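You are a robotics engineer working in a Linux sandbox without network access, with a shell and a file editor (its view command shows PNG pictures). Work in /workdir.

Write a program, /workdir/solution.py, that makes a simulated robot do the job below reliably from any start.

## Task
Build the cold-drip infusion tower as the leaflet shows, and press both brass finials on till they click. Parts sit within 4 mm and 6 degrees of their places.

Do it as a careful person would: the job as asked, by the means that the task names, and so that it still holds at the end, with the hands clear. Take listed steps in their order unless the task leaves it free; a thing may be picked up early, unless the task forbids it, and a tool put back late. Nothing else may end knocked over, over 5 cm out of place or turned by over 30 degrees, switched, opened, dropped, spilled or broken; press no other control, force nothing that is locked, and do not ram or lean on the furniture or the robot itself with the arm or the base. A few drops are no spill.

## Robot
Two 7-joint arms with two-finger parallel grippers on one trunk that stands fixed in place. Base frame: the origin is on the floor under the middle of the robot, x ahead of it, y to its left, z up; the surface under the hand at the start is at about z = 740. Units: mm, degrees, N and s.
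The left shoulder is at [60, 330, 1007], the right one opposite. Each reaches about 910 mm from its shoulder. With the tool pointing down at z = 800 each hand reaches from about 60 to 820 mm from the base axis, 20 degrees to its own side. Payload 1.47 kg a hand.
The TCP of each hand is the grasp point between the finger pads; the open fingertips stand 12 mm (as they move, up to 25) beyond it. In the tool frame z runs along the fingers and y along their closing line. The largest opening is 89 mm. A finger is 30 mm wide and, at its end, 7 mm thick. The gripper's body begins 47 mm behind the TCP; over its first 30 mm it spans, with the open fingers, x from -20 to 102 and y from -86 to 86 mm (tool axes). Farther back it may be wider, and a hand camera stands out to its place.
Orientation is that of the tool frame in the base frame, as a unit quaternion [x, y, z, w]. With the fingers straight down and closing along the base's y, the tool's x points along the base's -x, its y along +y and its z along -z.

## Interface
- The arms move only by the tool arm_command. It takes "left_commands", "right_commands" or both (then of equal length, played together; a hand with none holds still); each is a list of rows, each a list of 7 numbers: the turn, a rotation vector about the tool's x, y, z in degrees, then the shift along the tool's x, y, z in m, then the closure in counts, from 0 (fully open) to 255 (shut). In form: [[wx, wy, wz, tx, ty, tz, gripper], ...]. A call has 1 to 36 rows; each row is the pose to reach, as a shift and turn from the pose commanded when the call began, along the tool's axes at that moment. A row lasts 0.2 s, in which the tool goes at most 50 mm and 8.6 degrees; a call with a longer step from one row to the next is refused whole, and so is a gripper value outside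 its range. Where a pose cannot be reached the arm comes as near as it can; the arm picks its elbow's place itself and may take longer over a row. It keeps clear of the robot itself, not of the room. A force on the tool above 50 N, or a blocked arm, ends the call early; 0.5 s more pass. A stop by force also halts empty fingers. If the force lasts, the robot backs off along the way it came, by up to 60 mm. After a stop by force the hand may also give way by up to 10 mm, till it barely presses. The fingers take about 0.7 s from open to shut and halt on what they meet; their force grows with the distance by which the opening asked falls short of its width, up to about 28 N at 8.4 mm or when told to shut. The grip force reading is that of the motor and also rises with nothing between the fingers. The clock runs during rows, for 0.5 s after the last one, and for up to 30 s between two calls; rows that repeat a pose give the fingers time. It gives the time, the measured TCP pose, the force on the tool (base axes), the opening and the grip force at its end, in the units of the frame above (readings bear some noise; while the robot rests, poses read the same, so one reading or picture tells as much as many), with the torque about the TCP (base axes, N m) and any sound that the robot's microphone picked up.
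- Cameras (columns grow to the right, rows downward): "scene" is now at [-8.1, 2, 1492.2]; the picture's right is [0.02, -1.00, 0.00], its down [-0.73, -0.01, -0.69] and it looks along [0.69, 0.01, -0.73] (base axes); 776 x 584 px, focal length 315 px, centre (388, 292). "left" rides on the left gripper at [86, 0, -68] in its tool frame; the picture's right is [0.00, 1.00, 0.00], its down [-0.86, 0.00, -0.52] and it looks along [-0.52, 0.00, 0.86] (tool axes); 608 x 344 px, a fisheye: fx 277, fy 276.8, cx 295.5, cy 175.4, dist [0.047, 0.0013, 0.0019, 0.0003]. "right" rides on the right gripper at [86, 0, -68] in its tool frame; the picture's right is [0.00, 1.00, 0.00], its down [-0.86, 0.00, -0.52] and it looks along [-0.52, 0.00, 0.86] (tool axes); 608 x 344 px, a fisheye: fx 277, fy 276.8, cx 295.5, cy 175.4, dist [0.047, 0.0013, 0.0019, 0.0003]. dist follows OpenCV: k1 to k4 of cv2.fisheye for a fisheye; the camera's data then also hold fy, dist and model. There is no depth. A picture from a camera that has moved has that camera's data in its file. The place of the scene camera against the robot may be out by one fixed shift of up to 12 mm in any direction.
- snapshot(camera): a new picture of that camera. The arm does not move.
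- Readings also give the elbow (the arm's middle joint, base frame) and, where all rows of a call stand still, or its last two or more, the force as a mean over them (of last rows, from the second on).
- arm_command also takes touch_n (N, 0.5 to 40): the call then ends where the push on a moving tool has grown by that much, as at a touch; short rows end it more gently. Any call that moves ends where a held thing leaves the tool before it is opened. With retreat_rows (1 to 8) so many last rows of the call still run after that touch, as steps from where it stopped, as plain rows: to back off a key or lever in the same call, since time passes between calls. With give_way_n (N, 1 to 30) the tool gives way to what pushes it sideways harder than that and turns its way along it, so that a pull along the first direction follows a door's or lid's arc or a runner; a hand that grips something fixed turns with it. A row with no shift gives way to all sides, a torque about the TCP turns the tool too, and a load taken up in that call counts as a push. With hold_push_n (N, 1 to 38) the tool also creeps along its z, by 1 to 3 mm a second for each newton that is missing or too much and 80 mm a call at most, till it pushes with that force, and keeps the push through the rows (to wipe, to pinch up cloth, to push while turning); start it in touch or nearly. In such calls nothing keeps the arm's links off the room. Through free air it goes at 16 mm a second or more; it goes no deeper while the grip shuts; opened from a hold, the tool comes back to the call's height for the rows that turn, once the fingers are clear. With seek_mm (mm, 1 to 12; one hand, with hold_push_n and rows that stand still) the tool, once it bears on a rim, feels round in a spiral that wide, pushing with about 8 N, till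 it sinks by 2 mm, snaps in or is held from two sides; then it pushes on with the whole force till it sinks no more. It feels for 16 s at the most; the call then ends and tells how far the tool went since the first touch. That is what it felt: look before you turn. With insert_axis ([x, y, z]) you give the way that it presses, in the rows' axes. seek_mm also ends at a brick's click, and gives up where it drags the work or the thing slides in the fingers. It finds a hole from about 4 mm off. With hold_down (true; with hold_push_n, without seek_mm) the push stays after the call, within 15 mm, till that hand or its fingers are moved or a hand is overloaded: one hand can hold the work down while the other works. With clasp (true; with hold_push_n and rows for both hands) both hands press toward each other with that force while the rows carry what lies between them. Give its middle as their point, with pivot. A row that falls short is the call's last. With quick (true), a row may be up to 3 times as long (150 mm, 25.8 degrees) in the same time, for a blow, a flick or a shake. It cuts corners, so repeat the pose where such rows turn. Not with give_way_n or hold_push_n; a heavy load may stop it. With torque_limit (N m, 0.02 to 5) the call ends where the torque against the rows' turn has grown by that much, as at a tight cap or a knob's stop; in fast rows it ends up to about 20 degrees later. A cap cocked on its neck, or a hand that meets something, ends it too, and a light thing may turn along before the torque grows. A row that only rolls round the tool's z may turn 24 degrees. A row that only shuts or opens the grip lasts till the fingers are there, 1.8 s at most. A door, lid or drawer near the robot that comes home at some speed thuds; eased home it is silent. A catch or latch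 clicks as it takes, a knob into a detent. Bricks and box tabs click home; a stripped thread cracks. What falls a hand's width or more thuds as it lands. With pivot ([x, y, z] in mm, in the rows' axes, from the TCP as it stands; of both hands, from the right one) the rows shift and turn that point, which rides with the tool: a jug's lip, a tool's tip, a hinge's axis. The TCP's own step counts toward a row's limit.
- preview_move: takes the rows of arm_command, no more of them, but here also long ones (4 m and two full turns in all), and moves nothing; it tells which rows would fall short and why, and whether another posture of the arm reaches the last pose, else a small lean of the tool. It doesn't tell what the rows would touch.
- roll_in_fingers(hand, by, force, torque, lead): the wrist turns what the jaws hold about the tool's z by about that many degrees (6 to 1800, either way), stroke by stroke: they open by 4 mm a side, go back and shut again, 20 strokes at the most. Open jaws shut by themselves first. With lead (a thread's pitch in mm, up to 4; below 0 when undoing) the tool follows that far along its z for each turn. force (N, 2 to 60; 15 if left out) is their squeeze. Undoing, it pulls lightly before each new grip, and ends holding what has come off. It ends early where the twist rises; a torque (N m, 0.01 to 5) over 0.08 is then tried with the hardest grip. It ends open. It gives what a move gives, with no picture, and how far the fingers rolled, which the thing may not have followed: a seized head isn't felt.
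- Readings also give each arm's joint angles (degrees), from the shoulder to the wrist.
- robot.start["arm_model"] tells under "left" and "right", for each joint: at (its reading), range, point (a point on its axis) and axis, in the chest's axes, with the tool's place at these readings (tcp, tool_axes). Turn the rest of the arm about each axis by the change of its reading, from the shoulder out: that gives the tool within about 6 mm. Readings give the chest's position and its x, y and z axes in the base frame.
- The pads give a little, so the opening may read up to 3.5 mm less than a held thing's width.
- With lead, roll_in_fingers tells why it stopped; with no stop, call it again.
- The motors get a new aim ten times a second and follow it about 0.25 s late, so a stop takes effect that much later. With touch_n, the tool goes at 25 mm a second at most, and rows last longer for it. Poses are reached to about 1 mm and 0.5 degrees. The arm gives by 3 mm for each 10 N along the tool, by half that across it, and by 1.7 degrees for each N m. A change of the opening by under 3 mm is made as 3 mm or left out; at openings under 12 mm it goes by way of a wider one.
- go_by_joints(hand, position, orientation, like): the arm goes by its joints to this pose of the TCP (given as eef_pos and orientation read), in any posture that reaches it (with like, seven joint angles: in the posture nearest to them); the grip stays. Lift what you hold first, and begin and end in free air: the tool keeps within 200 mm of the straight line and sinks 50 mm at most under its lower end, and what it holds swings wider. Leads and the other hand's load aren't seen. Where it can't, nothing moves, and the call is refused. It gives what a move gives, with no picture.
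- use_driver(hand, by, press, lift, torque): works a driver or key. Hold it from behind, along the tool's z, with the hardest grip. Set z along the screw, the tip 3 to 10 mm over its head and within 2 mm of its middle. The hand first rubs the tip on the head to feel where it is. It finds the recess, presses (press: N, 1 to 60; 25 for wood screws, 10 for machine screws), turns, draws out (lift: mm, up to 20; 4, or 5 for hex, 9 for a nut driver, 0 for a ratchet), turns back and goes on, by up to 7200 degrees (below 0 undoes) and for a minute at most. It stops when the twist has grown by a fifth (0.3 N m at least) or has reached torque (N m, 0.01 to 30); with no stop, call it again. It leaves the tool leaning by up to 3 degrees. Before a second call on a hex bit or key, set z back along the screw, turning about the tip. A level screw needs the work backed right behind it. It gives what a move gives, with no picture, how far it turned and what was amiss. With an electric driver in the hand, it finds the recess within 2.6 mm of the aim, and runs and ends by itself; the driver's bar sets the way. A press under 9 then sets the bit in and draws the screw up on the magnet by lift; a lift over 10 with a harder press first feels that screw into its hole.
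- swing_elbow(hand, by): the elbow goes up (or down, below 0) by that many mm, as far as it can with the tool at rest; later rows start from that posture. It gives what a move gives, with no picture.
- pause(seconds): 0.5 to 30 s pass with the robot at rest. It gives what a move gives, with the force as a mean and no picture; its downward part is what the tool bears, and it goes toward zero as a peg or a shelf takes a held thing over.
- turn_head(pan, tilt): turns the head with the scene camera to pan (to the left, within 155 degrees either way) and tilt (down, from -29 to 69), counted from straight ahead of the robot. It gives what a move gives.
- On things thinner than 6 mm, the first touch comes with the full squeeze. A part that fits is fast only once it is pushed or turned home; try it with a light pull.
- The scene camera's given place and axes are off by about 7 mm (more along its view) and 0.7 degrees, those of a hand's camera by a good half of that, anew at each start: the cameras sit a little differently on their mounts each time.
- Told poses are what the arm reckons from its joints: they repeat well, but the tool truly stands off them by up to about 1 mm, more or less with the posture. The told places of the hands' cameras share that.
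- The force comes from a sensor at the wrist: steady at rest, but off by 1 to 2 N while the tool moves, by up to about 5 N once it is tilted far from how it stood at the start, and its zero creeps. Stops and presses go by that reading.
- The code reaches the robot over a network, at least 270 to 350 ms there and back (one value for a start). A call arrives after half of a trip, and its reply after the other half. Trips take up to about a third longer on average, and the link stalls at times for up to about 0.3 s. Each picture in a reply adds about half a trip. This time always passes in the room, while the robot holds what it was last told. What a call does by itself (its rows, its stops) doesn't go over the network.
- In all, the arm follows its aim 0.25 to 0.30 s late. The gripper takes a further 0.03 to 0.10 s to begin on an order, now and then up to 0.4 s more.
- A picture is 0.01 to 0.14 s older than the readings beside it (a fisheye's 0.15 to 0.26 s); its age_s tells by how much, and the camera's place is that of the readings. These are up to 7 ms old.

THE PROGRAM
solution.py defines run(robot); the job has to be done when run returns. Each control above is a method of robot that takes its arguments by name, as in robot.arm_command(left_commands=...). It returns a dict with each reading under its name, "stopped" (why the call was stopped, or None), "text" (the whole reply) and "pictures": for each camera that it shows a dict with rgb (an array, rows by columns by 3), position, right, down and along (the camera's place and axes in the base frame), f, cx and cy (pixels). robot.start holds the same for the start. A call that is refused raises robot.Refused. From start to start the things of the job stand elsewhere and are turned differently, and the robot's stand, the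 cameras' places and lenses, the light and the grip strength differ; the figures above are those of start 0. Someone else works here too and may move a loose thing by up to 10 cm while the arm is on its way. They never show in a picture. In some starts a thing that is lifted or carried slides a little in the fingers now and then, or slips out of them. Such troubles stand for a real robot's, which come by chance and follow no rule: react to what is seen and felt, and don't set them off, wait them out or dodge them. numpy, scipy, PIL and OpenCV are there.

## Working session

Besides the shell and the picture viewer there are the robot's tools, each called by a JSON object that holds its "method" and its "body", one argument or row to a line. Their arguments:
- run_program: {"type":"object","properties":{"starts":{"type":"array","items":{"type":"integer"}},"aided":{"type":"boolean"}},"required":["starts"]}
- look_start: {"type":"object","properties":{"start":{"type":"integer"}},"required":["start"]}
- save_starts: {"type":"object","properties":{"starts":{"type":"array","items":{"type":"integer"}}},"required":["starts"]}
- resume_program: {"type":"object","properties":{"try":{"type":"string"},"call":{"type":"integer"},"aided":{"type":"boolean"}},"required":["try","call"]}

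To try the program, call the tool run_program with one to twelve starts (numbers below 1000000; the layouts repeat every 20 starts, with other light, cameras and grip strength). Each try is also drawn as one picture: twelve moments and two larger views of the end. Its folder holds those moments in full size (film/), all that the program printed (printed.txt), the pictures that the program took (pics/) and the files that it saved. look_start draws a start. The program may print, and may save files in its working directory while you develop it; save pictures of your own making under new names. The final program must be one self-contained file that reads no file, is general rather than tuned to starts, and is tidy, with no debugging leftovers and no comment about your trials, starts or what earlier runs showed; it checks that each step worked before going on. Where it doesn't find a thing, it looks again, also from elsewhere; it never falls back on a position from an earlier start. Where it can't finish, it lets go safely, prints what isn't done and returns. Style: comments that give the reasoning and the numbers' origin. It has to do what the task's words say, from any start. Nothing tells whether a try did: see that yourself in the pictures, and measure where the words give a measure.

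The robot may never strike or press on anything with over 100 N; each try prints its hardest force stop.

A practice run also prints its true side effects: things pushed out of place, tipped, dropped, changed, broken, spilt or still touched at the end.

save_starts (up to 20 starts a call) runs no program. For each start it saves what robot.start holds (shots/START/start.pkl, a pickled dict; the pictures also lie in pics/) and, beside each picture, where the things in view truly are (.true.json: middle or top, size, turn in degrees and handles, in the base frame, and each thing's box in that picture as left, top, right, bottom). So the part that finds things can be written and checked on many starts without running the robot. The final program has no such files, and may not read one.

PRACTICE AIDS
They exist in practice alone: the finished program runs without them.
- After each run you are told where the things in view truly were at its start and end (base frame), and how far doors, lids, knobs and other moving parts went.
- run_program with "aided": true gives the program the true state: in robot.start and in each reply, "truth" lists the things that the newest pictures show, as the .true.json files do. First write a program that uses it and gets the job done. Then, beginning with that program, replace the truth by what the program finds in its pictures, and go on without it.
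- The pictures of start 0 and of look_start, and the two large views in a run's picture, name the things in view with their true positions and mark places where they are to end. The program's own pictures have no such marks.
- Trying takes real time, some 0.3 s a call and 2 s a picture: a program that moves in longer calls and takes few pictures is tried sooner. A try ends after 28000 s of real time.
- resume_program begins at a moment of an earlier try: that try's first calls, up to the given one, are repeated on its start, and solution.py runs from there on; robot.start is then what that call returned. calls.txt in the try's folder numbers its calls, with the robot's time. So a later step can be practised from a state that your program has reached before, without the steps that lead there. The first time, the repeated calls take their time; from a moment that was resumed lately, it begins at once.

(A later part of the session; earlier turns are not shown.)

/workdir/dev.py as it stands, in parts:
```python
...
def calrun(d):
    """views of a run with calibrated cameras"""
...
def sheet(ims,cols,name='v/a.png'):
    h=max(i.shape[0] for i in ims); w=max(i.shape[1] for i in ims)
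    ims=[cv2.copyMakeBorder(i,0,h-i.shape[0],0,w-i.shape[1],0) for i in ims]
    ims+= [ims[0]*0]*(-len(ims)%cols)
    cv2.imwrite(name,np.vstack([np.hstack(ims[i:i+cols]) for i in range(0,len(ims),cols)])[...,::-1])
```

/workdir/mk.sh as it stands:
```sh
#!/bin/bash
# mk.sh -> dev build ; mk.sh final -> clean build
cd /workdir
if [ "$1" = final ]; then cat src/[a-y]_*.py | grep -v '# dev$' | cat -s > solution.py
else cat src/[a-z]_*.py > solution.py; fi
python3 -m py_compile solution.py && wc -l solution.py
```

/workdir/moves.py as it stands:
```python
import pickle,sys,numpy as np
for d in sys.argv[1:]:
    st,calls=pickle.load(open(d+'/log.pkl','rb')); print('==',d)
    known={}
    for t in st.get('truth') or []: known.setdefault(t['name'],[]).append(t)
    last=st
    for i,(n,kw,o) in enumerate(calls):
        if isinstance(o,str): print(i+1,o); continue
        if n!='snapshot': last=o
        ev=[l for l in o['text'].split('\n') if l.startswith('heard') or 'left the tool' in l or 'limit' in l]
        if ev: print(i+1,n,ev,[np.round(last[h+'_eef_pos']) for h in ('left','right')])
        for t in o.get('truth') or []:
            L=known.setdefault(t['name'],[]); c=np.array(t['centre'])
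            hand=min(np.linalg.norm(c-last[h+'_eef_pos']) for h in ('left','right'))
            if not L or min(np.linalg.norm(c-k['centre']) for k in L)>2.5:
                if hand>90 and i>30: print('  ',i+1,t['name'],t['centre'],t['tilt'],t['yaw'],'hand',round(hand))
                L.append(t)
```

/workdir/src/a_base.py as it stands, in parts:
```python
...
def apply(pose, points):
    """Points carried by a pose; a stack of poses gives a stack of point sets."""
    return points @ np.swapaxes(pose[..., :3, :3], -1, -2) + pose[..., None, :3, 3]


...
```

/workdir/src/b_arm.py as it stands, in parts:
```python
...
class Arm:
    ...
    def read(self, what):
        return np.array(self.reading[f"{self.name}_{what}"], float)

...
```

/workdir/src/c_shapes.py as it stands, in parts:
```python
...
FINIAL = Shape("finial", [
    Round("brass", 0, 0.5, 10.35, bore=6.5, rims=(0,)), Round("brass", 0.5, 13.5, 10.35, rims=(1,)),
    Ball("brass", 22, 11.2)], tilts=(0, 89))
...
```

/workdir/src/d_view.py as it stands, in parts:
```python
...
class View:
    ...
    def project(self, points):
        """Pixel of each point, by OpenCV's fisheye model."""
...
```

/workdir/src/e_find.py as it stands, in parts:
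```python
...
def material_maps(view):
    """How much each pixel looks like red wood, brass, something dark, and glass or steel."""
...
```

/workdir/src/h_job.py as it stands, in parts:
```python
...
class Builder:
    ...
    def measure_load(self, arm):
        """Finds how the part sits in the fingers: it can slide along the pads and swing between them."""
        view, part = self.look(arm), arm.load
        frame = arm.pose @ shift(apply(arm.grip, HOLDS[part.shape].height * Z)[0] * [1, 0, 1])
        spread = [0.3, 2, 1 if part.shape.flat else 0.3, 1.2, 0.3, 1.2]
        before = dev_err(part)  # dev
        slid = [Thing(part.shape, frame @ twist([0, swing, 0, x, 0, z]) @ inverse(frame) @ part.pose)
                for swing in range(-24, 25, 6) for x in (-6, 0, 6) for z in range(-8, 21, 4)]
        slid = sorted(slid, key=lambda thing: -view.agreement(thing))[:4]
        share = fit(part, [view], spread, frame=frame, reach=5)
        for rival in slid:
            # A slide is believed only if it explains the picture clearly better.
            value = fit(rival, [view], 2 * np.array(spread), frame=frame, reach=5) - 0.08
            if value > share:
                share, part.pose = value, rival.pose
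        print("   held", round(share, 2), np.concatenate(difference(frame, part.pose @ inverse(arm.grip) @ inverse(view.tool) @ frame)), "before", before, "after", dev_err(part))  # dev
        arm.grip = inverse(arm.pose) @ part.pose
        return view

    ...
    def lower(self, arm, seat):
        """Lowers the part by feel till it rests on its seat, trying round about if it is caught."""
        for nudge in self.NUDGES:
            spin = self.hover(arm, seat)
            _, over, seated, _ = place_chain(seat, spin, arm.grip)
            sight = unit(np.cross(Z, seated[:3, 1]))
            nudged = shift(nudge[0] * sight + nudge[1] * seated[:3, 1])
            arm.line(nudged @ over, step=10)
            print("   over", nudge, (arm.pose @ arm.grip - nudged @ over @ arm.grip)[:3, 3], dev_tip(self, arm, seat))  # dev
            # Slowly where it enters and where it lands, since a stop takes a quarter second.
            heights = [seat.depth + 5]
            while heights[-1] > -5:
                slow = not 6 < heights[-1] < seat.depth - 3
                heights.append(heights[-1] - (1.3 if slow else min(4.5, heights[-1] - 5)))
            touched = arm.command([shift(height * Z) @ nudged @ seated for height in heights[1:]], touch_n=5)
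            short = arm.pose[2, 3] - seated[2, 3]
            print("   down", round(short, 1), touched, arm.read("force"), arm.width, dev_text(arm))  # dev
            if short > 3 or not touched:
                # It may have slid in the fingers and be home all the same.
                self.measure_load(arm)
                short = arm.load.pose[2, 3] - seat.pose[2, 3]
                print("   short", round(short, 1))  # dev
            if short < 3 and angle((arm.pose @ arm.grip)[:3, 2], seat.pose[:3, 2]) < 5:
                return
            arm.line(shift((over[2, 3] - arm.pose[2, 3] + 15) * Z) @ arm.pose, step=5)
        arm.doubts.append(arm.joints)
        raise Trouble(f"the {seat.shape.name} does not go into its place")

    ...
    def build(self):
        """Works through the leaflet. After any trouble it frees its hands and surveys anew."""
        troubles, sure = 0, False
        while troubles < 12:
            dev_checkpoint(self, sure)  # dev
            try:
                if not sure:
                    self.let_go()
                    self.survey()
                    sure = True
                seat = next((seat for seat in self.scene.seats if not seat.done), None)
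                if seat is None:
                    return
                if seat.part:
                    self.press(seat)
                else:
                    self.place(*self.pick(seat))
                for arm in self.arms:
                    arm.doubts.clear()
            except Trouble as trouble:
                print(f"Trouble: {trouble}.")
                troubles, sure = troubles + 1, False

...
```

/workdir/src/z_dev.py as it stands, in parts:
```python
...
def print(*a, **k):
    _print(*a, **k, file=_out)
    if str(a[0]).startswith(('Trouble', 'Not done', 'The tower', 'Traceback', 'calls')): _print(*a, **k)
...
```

```bash
cd /workdir && for s in 34 21 37; do echo == $s; awk '/PICK finial/{f=1} f' runs/019_start$s/dev.txt | cut -c1-230 | head -50; done
```

```text
== 34
PICK finial right 123.0 [-0. 65.] [-13.  23.  10. 114.  27.  50.  65.] call 177
   look 0.89 moved [-0.5  0.8 -0. ] False err[-0.1  1.8  0.3] lean 88.5/89
   near 0.78 moved [-0.1 -1.3  0.8] err[-0.2  0.5  1.1] lean 89.3/89 False
   grip 22.9 [ 0.3  0.7 -0.1 -1.4 -0.4 -0.1]
PLACE 63.0 0 [   7.   17.   10.  101.   66.   77. -116.] call 185
    route right 2 short 0 ends [25. 25.]
   held 0.61 [ 0.  24.  -0.   3.9  0.2 -3.9] before err[-0.3  0.2 -0.6] lean 0.3/3 after err[-0.2  0.6  5.1] lean 23.9/3
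   base 0.58 err[0.5 1.1 0. ] lean 0.0/0 dyaw -0.3
   on ring shelf 0.8 err[-0.2  0.2  0. ] lean 0.0/0 dyaw 0.1
PLACE 77.0 0 [ 14.  14.  10.  95.  42.  70. -97.] call 188
   held 0.71 [ -0.  -11.1  -0.   -2.9  -0.7   2.8] before err[-0.2  2.1  4.7] lean 0.2/22 after err[-0.5  0.6  0.8] lean 11.0/22
   base 0.78 err[-0.5  0.6  0. ] lean 0.0/0 dyaw -0.2
   on ring shelf 0.63 err[ 0.1 -0.1  0. ] lean 0.0/0 dyaw 0.3
PLACE 61.0 0 [  11.   15.   10.   98.   53.   73. -106.] call 190
   held 0.71 [-0.  17.9 -0.   1.9  0.8 -2.3] before err[-1.2  0.8  1.1] lean 0.1/11 after err[-0.7  2.   4.3] lean 18.0/11
   base 0.7 err[ 2.9 -2.1  0. ] lean 0.0/0 dyaw -0.2
   on ring shelf 0.3 err[ 4.4 -1.9  0. ] lean 0.0/0 dyaw 0.8
Trouble: the ring shelf does not show where it stood.
PLACE inf 0 [-18.  34.  10. 109.  54.  66.  42.] call 192
Trouble: the finial can't be brought to its place as it is held.
PLACE inf 0 [-18.  34.  10. 109.  54.  66.  42.] call 192
Trouble: the finial can't be brought to its place as it is held.
PLACE inf 0 [-18.  34.  10. 109.  54.  66.  42.] call 192
Trouble: the finial can't be brought to its place as it is held.
PLACE inf 0 [-18.  34.  10. 109.  54.  66.  42.] call 192
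Trouble: the finial can't be brought to its place as it is held.
PLACE inf 0 [-18.  34.  10. 109.  54.  66.  42.] call 192
Trouble: the finial can't be brought to its place as it is held.
PLACE inf 0 [-18.  34.  10. 109.  54.  66.  42.] call 192
Trouble: the finial can't be brought to its place as it is held.
PLACE inf 0 [-18.  34.  10. 109.  54.  66.  42.] call 192
Trouble: the finial can't be brought to its place as it is held.
PLACE inf 0 [-18.  34.  10. 109.  54.  66.  42.] call 192
Trouble: the finial can't be brought to its place as it is held.
PLACE inf 0 [-18.  34.  10. 109.  54.  66.  42.] call 192
Trouble: the finial can't be brought to its place as it is held.
PLACE inf 0 [-18.  34.  10. 109.  54.  66.  42.] call 192
Trouble: the finial can't be brought to its place as it is held.
PLACE inf 0 [-18.  34.  10. 109.  54.  66.  42.] call 192
Trouble: the finial can't be brought to its place as it is held.
PLACE inf 0 [-18.  34.  10. 109.  54.  66.  42.] call 192
Trouble: the finial can't be brought to its place as it is held.
Not done: finial, finial, drip reservoir, wooden lid.
calls 193 cpu 72
== 21
PICK finial left 118.0 [ 0. 85.] [ 22.  10.  10. 130.  -8.  43. -53.] call 174
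    route left 2 short 0 ends [25. 25.]
   look 0.83 moved [-0.5 -0.5 -0.2] False err[ 0.9 -0.  -0.3] lean 88.5/89
   near 0.76 moved [-0.5 -0.6  0.6] err[ 0.3 -0.6  0.4] lean 88.6/89 False
   grip 22.8 [ 0.2  0.1 -0.5 -1.5  0.2 -0.1]
PLACE 68.0 150 [  -8.   42.   10.   75.   67.  107. -121.] call 182
    route left 2 short 0 ends [ 4.5 25. ]
   held 0.86 [ 0.  30.9  0.   6.3 -0.  -8.1] before err[ 0.1 -0.2  0.1] lean 0.2/0 after err[2.1 4.  7.8] lean 30.8/0
   base 0.53 err[ 1.2 -0.6 -0. ] lean 0.0/0 dyaw -0.1
   on ring shelf 0.74 err[ 0.3 -0.3 -0. ] lean 0.0/0 dyaw -0.1
PLACE 536.0 180 [  -2.    6.   10.  112.   60.   64. -107.] call 185
   held 0.81 [ 0.   0.4  0.  -0.1 -0.3  0.4] before err[ 0.1  0.2 10.1] lean 0.2/31 after err[ 0.4 -0.1  9.7] lean 0.5/31
   base 0.73 err[ 1.4 -4.6 -0. ] lean 0.0/0 dyaw -0.0
   on ring shelf 0.77 err[ 1.  -0.6 -0. ] lean 0.0/0 dyaw -0.2
   over (0, 0) [ 0.2 -0.3  0.3] 
   down 12.5 True [-0.7  0.7  0.4] 22.8 []
   held 0.94 [-0.  -0.2 -0.   0.2  0.2 -0.2] before err[ 0.3 -0.1 10. ] lean 0.3/32 after err[ 0.1 -0.1 10.2] lean 0.3/32
   short 12.7
PLACE 555.0 195 [   2.   -3.   10.  123.   68.   48. -101.] call 191
   held 0.78 [-0.   0.2 -0.  -0.   0.  -0. ] before err[ 0.1 -0.7  9.6] lean 0.2/35 after err[ 0.  -0.7  9.6] lean 0.3/35
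   base 0.72 err[ 1.3 -4.3 -0. ] lean 0.0/0 dyaw -0.1
   on ring shelf 0.75 err[ 0.5  0.3 -0. ] lean 0.0/0 dyaw -0.1
   over (0, 0) [-0.2  0.1  0.1] 
   down 12.6 True [-0.6  0.7  0.1] 22.8 []
   held 0.87 [-0.   0.2 -0.  -0.  -0.1 -0.5] before err[-0.  -0.9 10.1] lean 0.5/37 after err[-0.1 -0.5 10.3] lean 0.5/37
   short 12.8
PLACE inf 0 [ 53.  97.  10.  38. -86. 147.  82.] call 197
Trouble: the finial can't be brought to its place as it is held.
PLACE inf 0 [ 31.  23.  10. 117. -33.  68. -30.] call 197
Trouble: the finial can't be brought to its place as it is held.
PLACE inf 0 [ 31.  23.  10. 117. -33.  68. -30.] call 197
Trouble: the finial can't be brought to its place as it is held.
PLACE inf 0 [ 31.  23.  10. 117. -33.  68. -30.] call 197
Trouble: the finial can't be brought to its place as it is held.
PLACE inf 0 [ 31.  23.  10. 117. -33.  68. -30.] call 197
Trouble: the finial can't be brought to its place as it is held.
PLACE inf 0 [ 31.  23.  10. 117. -33.  68. -30.] call 197
Trouble: the finial can't be brought to its place as it is held.
PLACE inf 0 [ 31.  23.  10. 117. -33.  68. -30.] call 197
Trouble: the finial can't be brought to its place as it is held.
PLACE inf 0 [ 31.  23.  10. 117. -33.  68. -30.] call 197
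Trouble: the finial can't be brought to its place as it is held.
PLACE inf 0 [ 31.  23.  10. 117. -33.  68. -30.] call 197
Trouble: the finial can't be brought to its place as it is held.
PLACE inf 0 [ 31.  23.  10. 117. -33.  68. -30.] call 197
Trouble: the finial can't be brought to its place as it is held.
PLACE inf 0 [ 31.  23.  10. 117. -33.  68. -30.] call 197
Trouble: the finial can't be brought to its place as it is held.
PLACE inf 0 [ 31.  23.  10. 117. -33.  68. -30.] call 197
Trouble: the finial can't be brought to its place as it is held.
== 37
PICK finial right 113.0 [-0. 65.] [  8.   7.  10. 134. -30.  53. -46.] call 177
    route right 2 short 0 ends [25. 25.]
   look 0.85 moved [ 1.8 -1.4  0.3] False err[ 1.  -2.3  0.5] lean 89.1/89
   near 0.89 moved [-0.2  0.1  0.4] err[ 0.9 -2.2  0.9] lean 88.9/89 False
   grip 22.8 [ 0.3  0.1 -0.1  0.   0.3 -0.9]
PLACE 53.0 195 [ 46.  36.  10.  74. -71.  88. 110.] call 185
    route right 2 short 0 ends [25. 25.]
   held 0.71 [ 0.1 12.1  0.2  1.5  1.7  0.3] before err[-0.5  1.4 -2.4] lean 0.2/0 after err[-0.1 -1.2 -1. ] lean 12.0/0
   base 0.76 err[ 0.  -0.1  0. ] lean 0.0/0 dyaw -0.2
   on ring shelf 0.75 err[-1.2 -0.8 -0. ] lean 0.0/0 dyaw 0.1
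PLACE 50.0 195 [ 43.  35.  10.  69. -59.  85. 103.] call 188
   held 0.73 [-0.  -0.4  0.   0.1 -0.  -0.7] before err[-0.5 -2.  -1.4] lean 0.3/12 after err[-0.9 -1.7 -0.9] lean 0.6/12
   base 0.76 err[-0.3 -0.9  0. ] lean 0.0/0 dyaw -0.2
   on ring shelf 0.75 err[-1.4 -0.8 -0. ] lean 0.0/0 dyaw 0.1
   over (0, 0) [-0.8 -0.2 -0.1] 
   down 7.4 True [ 0.8 -0.2  0.3] 22.8 []
   held 0.77 [ 0.  -0.2  0.   1.2 -0.  -0.9] before err[-1.3 -1.2 -1. ] lean 0.5/11 after err[-1.3 -1.1  0.5] lean 0.4/11
   short 9.0
PLACE 61.0 195 [ 43.  35.  10.  70. -60.  84. 103.] call 194
   held 0.71 [-0.   0.1 -0.   0.5  0.2 -0.5] before err[-1.1 -1.3 -0. ] lean 0.3/11 after err[-1.2 -1.4  0.7] lean 0.3/11
   base 0.81 err[-0.1 -1.2  0. ] lean 0.0/0 dyaw -0.1
   on ring shelf 0.73 err[-1.1 -1.1 -0. ] lean 0.0/0 dyaw -0.2
   over (0, 0) [ 0.4 -0.2  0.9] 
   down 11.1 True [0.1 0.1 0. ] 22.8 []
   held 0.81 [-0.  -0.1 -0.   0.8  0.2 -0.4] before err[-1.7 -1.5  1.7] lean 0.6/11 after err[-1.7 -1.8  2.6] lean 0.5/11
   short 12.1
PLACE 73.0 195 [ 43.  35.  10.  69. -60.  85. 103.] call 200
   held 0.77 [ 0.   0.   0.   0.7 -0.1 -0.5] before err[-1.9 -1.4  2.2] lean 0.2/11 after err[-1.8 -1.3  3.1] lean 0.1/11
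   base 0.8 err[-0.5 -1.2  0. ] lean 0.0/0 dyaw 0.0
   on ring shelf 0.74 err[-1.3 -1.  -0. ] lean 0.0/0 dyaw -0.2
   over (2, 0) [ 0.4 -0.4 -0. ] 
   down 5.3 True [ 0.3 -0.4  0.4] 22.8 []
   held 0.82 [ 0.   0.2  0.  -0.2 -0.1 -0.1] before err[-1.6 -1.6  3. ] lean 0.8/11 after err[-1.7 -1.4  2.9] lean 1.0/11
   short 5.4
PLACE 80.0 195 [ 43.  35.  10.  69. -59.  85. 103.] call 206
   held 0.72 [-0.   3.3 -0.  -0.2 -0.3 -0.9] before err[-1.6 -2.2  2. ] lean 0.3/11 after err[-1.9 -1.7  2.4] lean 3.1/11
   base 0.85 err[-0.6 -1.3  0. ] lean 0.0/0 dyaw 0.1
   on ring shelf 0.75 err[-1.9 -1.4 -0. ] lean 0.0/0 dyaw 0.4
   over (-2, 0) [0.5 1.  0.4] 
   down 14.0 True [ 0.4 -0.1  0.3] 22.8 []
   held 0.82 [-0.  -2.9 -0.   0.4  0.4  0.1] before err[-1.7 -1.   2.4] lean 0.2/14 after err[-2.  -1.3  2.7] lean 3.1/14
   short 14.2
PLACE 92.0 195 [ 43.  34.  10.  71. -59.  84. 103.] call 212
   held 0.76 [ 0.  -0.4  0.   0.2 -0.3 -0.1] before err[-1.9 -1.4  3.5] lean 0.2/11 after err[-1.7 -1.2  3.8] lean 0.5/11
   base 0.77 err[-0.5 -0.7  0. ] lean 0.0/0 dyaw 0.2
   on ring shelf 0.72 err[-1.9 -0.9 -0. ] lean 0.0/0 dyaw 0.3
   over (0, 2) [0.5 0.2 0.3] 
   down 13.4 True [ 0.6 -0.5  0.9] 22.8 []
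   held 0.82 [-0.   0.2 -0.  -0.1  0.1  0.5] before err[-1.8 -0.3  3.1] lean 0.5/10 after err[-1.6 -0.7  2.7] lean 0.7/10
   short 13.2
```

```bash
cd /workdir && cat > t13.py <<'E'
exec(open('dev.py').read())
ims=[]
for d,ns in (('runs/019_start20',(185,187)),('runs/019_start34',(188,190)),('runs/019_start21',(185,187)),('runs/019_start37',(188,190))):
    V,c=calrun(d)
    for v in V:
        if v.n in ns:
            p=v.project(apply(v.tool,np.array([[0,0,18.]])))[0].astype(int)
            im=v.picture['rgb'][max(0,p[1]-70):p[1]+70,p[0]-70:p[0]+70]
            ims.append(cv2.resize(im,None,fx=2.5,fy=2.5,interpolation=cv2.INTER_CUBIC)); print(d,v.n)
sheet(ims,4)
E
python3 t13.py
```

```text
runs/019_start20 185
runs/019_start20 187
runs/019_start34 188
runs/019_start34 190
runs/019_start21 185
runs/019_start21 187
runs/019_start37 188
runs/019_start37 190
```

View /workdir/v/a.png

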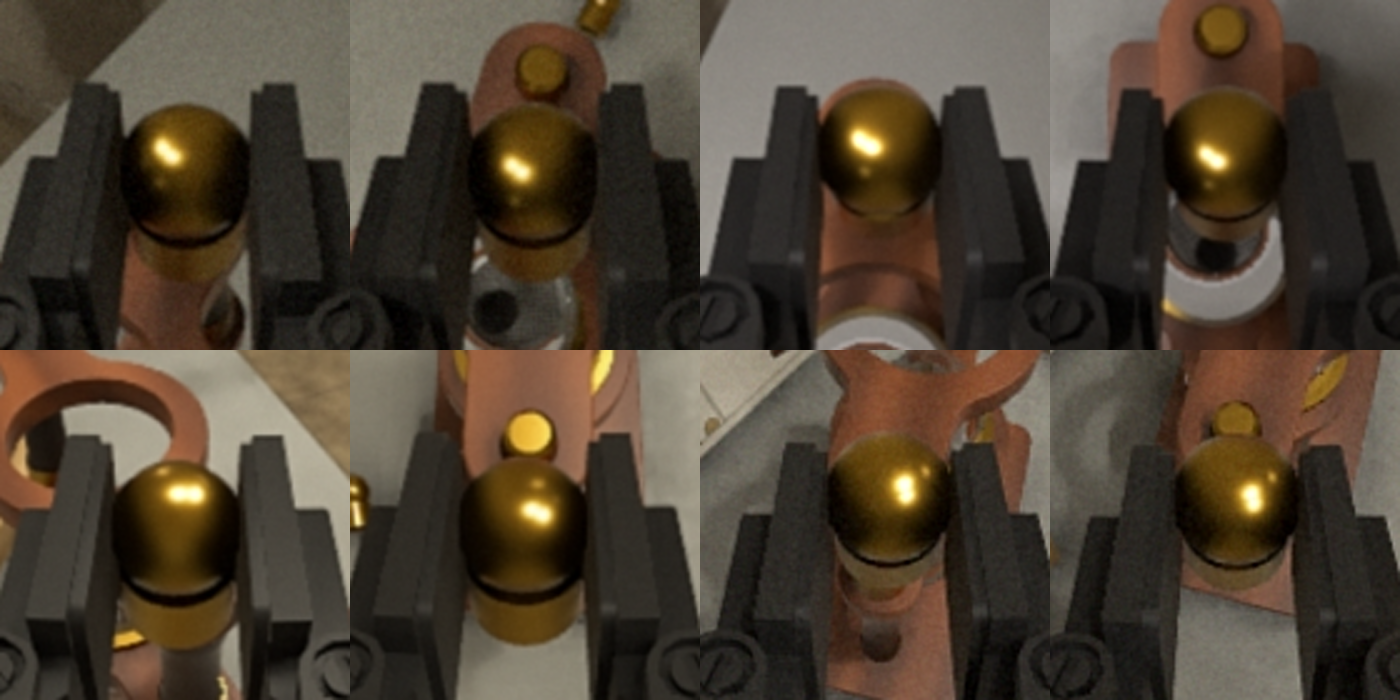

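```bash
cd /workdir && cat > t13.py <<'E'
exec(open('dev.py').read())
ims=[]
for d,ns in (('runs/019_start20',(181,185)),('runs/019_start34',(184,188)),('runs/019_start21',(181,185)),('runs/019_start37',(184,188))):
    V,c=calrun(d)
    print([v.n for v in V][-22:])
    sel=[v for v in V if v.n>=ns[0]-3][:2]
    for v in sel:
            p=v.project(apply(v.tool,np.array([[0,0,18.]])))[0].astype(int)
            sl=np.s_[max(0,p[1]-70):p[1]+70,p[0]-70:p[0]+70]
            im=v.picture['rgb'][sl]; m=(material_maps(v)[sl][...,[0,1,2]]*255).astype('u1')
            for i in (im,m): ims.append(cv2.resize(i,None,fx=2,fy=2,interpolation=cv2.INTER_CUBIC))
            print(d,v.n)
sheet(ims,4)
E
python3 t13.py
```

```text
[169, 174, 178, 180, 185, 187, 190, 193, 196, 199, 201, 204, 207, 210, 213, 216, 219, 222, 225, 228, 231, 234]
runs/019_start20 178
runs/019_start20 180
[114, 117, 119, 124, 129, 133, 135, 140, 145, 149, 151, 156, 161, 165, 167, 172, 177, 181, 183, 188, 190, 192]
runs/019_start34 181
runs/019_start34 183
[116, 121, 126, 130, 132, 137, 142, 146, 148, 153, 158, 162, 164, 169, 174, 178, 180, 185, 187, 190, 193, 196]
runs/019_start21 178
runs/019_start21 180
[167, 172, 177, 181, 183, 188, 190, 193, 196, 199, 202, 205, 208, 211, 214, 217, 220, 223, 227, 230, 233, 236]
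runs/019_start37 181
runs/019_start37 183
```

```bash
cd /workdir && sed -i 's/sel=\[v for v in V if v.n>=ns\[0\]-3\]\[:2\]/sel=[v for v in V if v.n>=ns[1]][:2]/' t13.py && python3 t13.py >/dev/null
```

```text
(no output)
```

View /workdir/v/a.png

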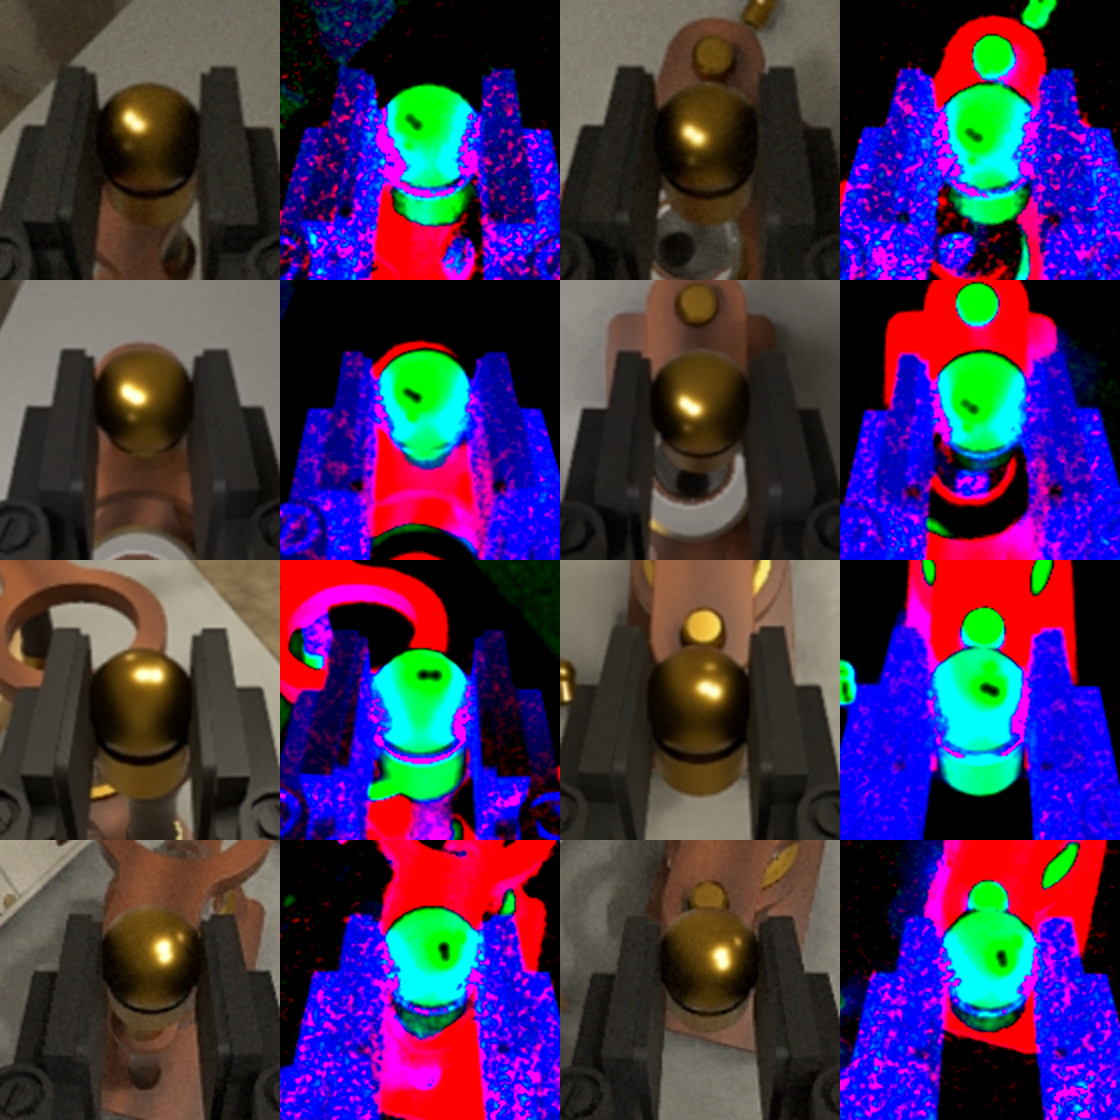

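```bash
cd /workdir && for s in 34 21 37; do echo == $s; awk '/PICK finial/{exit} /PICK|held|down|Troub|set /' runs/019_start$s/dev.txt | cut -c1-150 | sed 's/\[ */[/g; s/  */ /g' | awk '/PICK/{printf "\n%s %s %s %s:", $2,$3,$4,$5; next} /held/{sub(/.*before/,""); printf "%s", $0; next} /down/{printf " | down %s", $2; next} /set/{printf " set %s", $2}'; done; python3 moves.py runs/019_start*
```

```text
== 34

catch flask right 82.0:
catch flask right 83.0: err[-6.8 -1.1 -1.6] lean 0.2/2 after err[-0.5 0.9 2.1] lean 0.5/2 | down 2.8 set 0.45
long post left 37.0: err[0.5 -0.1 0.3] lean 0.3/0 after err[0.3 -1.4 1. ] lean 0.3/0 | down 0.7 set 0.82
long post left 32.0: err[0.6 -0.1 -0.3] lean 0.3/0 after err[0.5 -1.3 0.3] lean 0.3/0 | down 0.6 set 0.81
ring shelf left 36.0: err[2.4 -2.1 0.3] lean 0.2/0 dyaw 0.5 after err[-0. -1.4 0.5] lean 0.5/0 dyaw 0.2 | down -0.2 set 0.72
infusion chamber right 59.0: err[-1.2 0.4 3.9] lean 0.2/0 after err[-0.2 1.3 1.4] lean 0.7/0 | down 2.3 set 0.49
steel filter right 98.0: err[-1.4 0.6 -0.7] lean 0.2/1 after err[0.1 0.8 0.6] lean 0.8/1 | down 1.1 set 0.57
short post left 37.0: err[0.1 -0.8 -0. ] lean 0.2/1 after err[-0.4 -1. 0.4] lean 1.0/1 | down 0.6 set 0.69
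short post left 37.0: err[-0.8 0.4 -0.2] lean 0.1/1 after err[-0.2 -1.2 0.3] lean 1.3/1 | down 0.3 set 0.73
ring shelf left 49.0: err[-0.2 -0.1 -0.3] lean 0.1/1 dyaw -0.3 after err[-0.4 -1.5 0.1] lean 0.4/1 dyaw -0.0 | down 0.7 set 0.73== 21

catch flask right 86.0: err[0.3 -0.5 -0.1] lean 0.2/1 after err[1.7 -0.7 0.5] lean 0.6/1 | down 2.4 set 0.51
long post left 39.0: err[-0.3 1.1 -0.4] lean 0.2/1 after err[0.3 1. -0.1] lean 0.3/1 | down 0.3 set 0.82
long post left 31.0: err[0.3 0.6 0. ] lean 0.1/0 after err[0.7 0.7 -0.1] lean 0.4/0 | down 0.2 set 0.79
ring shelf left 42.0: err[0.1 -0.5 0.5] lean 0.1/0 dyaw -0.3 after err[0.3 0.1 -0.1] lean 0.2/0 dyaw -0.3 | down -0.4 set 0.76
infusion chamber right 58.0: err[2. 0.4 0.5] lean 0.3/0 after err[2.1 -0.2 0.1] lean 0.7/0 | down -0.4 set 0.61
steel filter right 98.0: err[1.4 -0.3 -0.6] lean 0.2/1 after err[1.7 -0.3 -0.3] lean 0.1/1 | down 0.1 set 0.56
short post left 37.0: err[0.9 -0.1 -0.6] lean 0.2/1 after err[0.5 1.1 -0.8] lean 0.7/1 | down -0.1 set 0.7
short post left 40.0: err[0.5 0.6 0.4] lean 0.1/1 after err[0.4 1.2 -0.7] lean 0.7/1 | down -0.9 set 0.6
ring shelf left 49.0: err[0.1 0. 0.1] lean 0.2/0 dyaw 0.4 after err[0.2 0.5 -0.1] lean 0.3/0 dyaw 0.4 | down 0.1 set 0.76== 37

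catch flask right 80.0:
catch flask right 80.0: err[-1.3 -1.5 -0.6] lean 0.2/0 after err[0.3 -1.9 1.4] lean 1.1/0 | down 2.5 set 0.6
long post left 56.0: err[0.7 3. -0. ] lean 0.2/0 after err[0.6 2.4 -0.2] lean 0.3/0 | down -0.1 set 0.79
long post left 63.0: err[0.4 1.4 -0.1] lean 0.1/0 after err[0.9 1.4 0.7] lean 0.2/0 | down 0.9 set 0.73
ring shelf right 53.0: err[0.1 -2.2 0.8] lean 0.1/0 dyaw -0.6 after err[0.8 -1. 1. ] lean 0.3/0 dyaw -0.5 | down 0.2 set 0.74
infusion chamber right 65.0: err[-1.3 -1. -0.4] lean 0.2/1 after err[-0.5 -1.4 1.2] lean 0.2/1 | down 1.2 set 0.67
steel filter right 99.0: err[-1.1 -0.7 -0.5] lean 0.2/0 after err[-0.3 -1.2 0.7] lean 0.1/0 | down 1.0 set 0.52
short post left 49.0: err[0.8 1.7 -0.7] lean 0.2/1 after err[0.2 1.9 -0.8] lean 1.0/1 | down 0.4 set 0.67
short post left 71.0: err[1.6 0.4 -0.4] lean 0.1/2 after err[0.9 1.4 -0.6] lean 1.8/2 | down -0.3 err[0.9 2. 0.2] lean 0.3/0 after err[0.8 1.6 0.3] lean 0.4/0 set 0.8
ring shelf right 57.0: err[-1.5 0.2 0.2] lean 0.2/0 dyaw 0.3 after err[-2.4 -1.4 1. ] lean 0.2/0 dyaw -0.2 | down 0.9 set 0.78== runs/019_start20
   202 short post [565.0, -101.0, 948.0] 2 -96.0 hand 138
== runs/019_start21
   188 short post [582.0, -76.0, 949.0] 5 -116.0 hand 162
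   188 ring shelf [577.0, -15.0, 980.0] 0 94.0 hand 94
== runs/019_start34
== runs/019_start37
   33 catch flask [549.0, -217.0, 773.0] 0 -136.0 hand 116
   44 infusion tower leaflet [946.0, -127.0, 873.0] 0 -81.0 hand 278
   234 short post [726.0, -112.0, 948.0] 2 -77.0 hand 171
```

```bash
cd /workdir && python3 - <<'E'
import re
p='src/h_job.py'; s=open(p).read()
s=s.replace("for swing in range(-24, 25, 6) for x in (-6, 0, 6) for z in range(-8, 21, 4)]","for swing in (range(-24, 25, 6) if part.shape is not FINIAL else [0]) for x in (-6, 0, 6) for z in range(-8, 21, 4)]")
s=s.replace("spread = [0.3, 2, 1 if part.shape.flat else 0.3, 1.2, 0.3, 1.2]","spread = [0.3, 2 if part.shape is not FINIAL else 0.1, 1 if part.shape.flat else 0.3, 1.2, 0.3, 1.2]")
s=s.replace("if short > 3 or not touched:","if short > allowed or not touched:").replace("if short < 3 and angle","if short < allowed and angle")
s=s.replace('''trying round about if it is caught."""
''','''trying round about if it is caught."""
        allowed = min(seat.depth / 2, 5)  # a part that is caught on the rim stands twice as high
''')
s=s.replace("while troubles < 12:","while troubles < 6:")
open(p,'w').write(s)
E
./mk.sh
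```

```text
1636 solution.py
```

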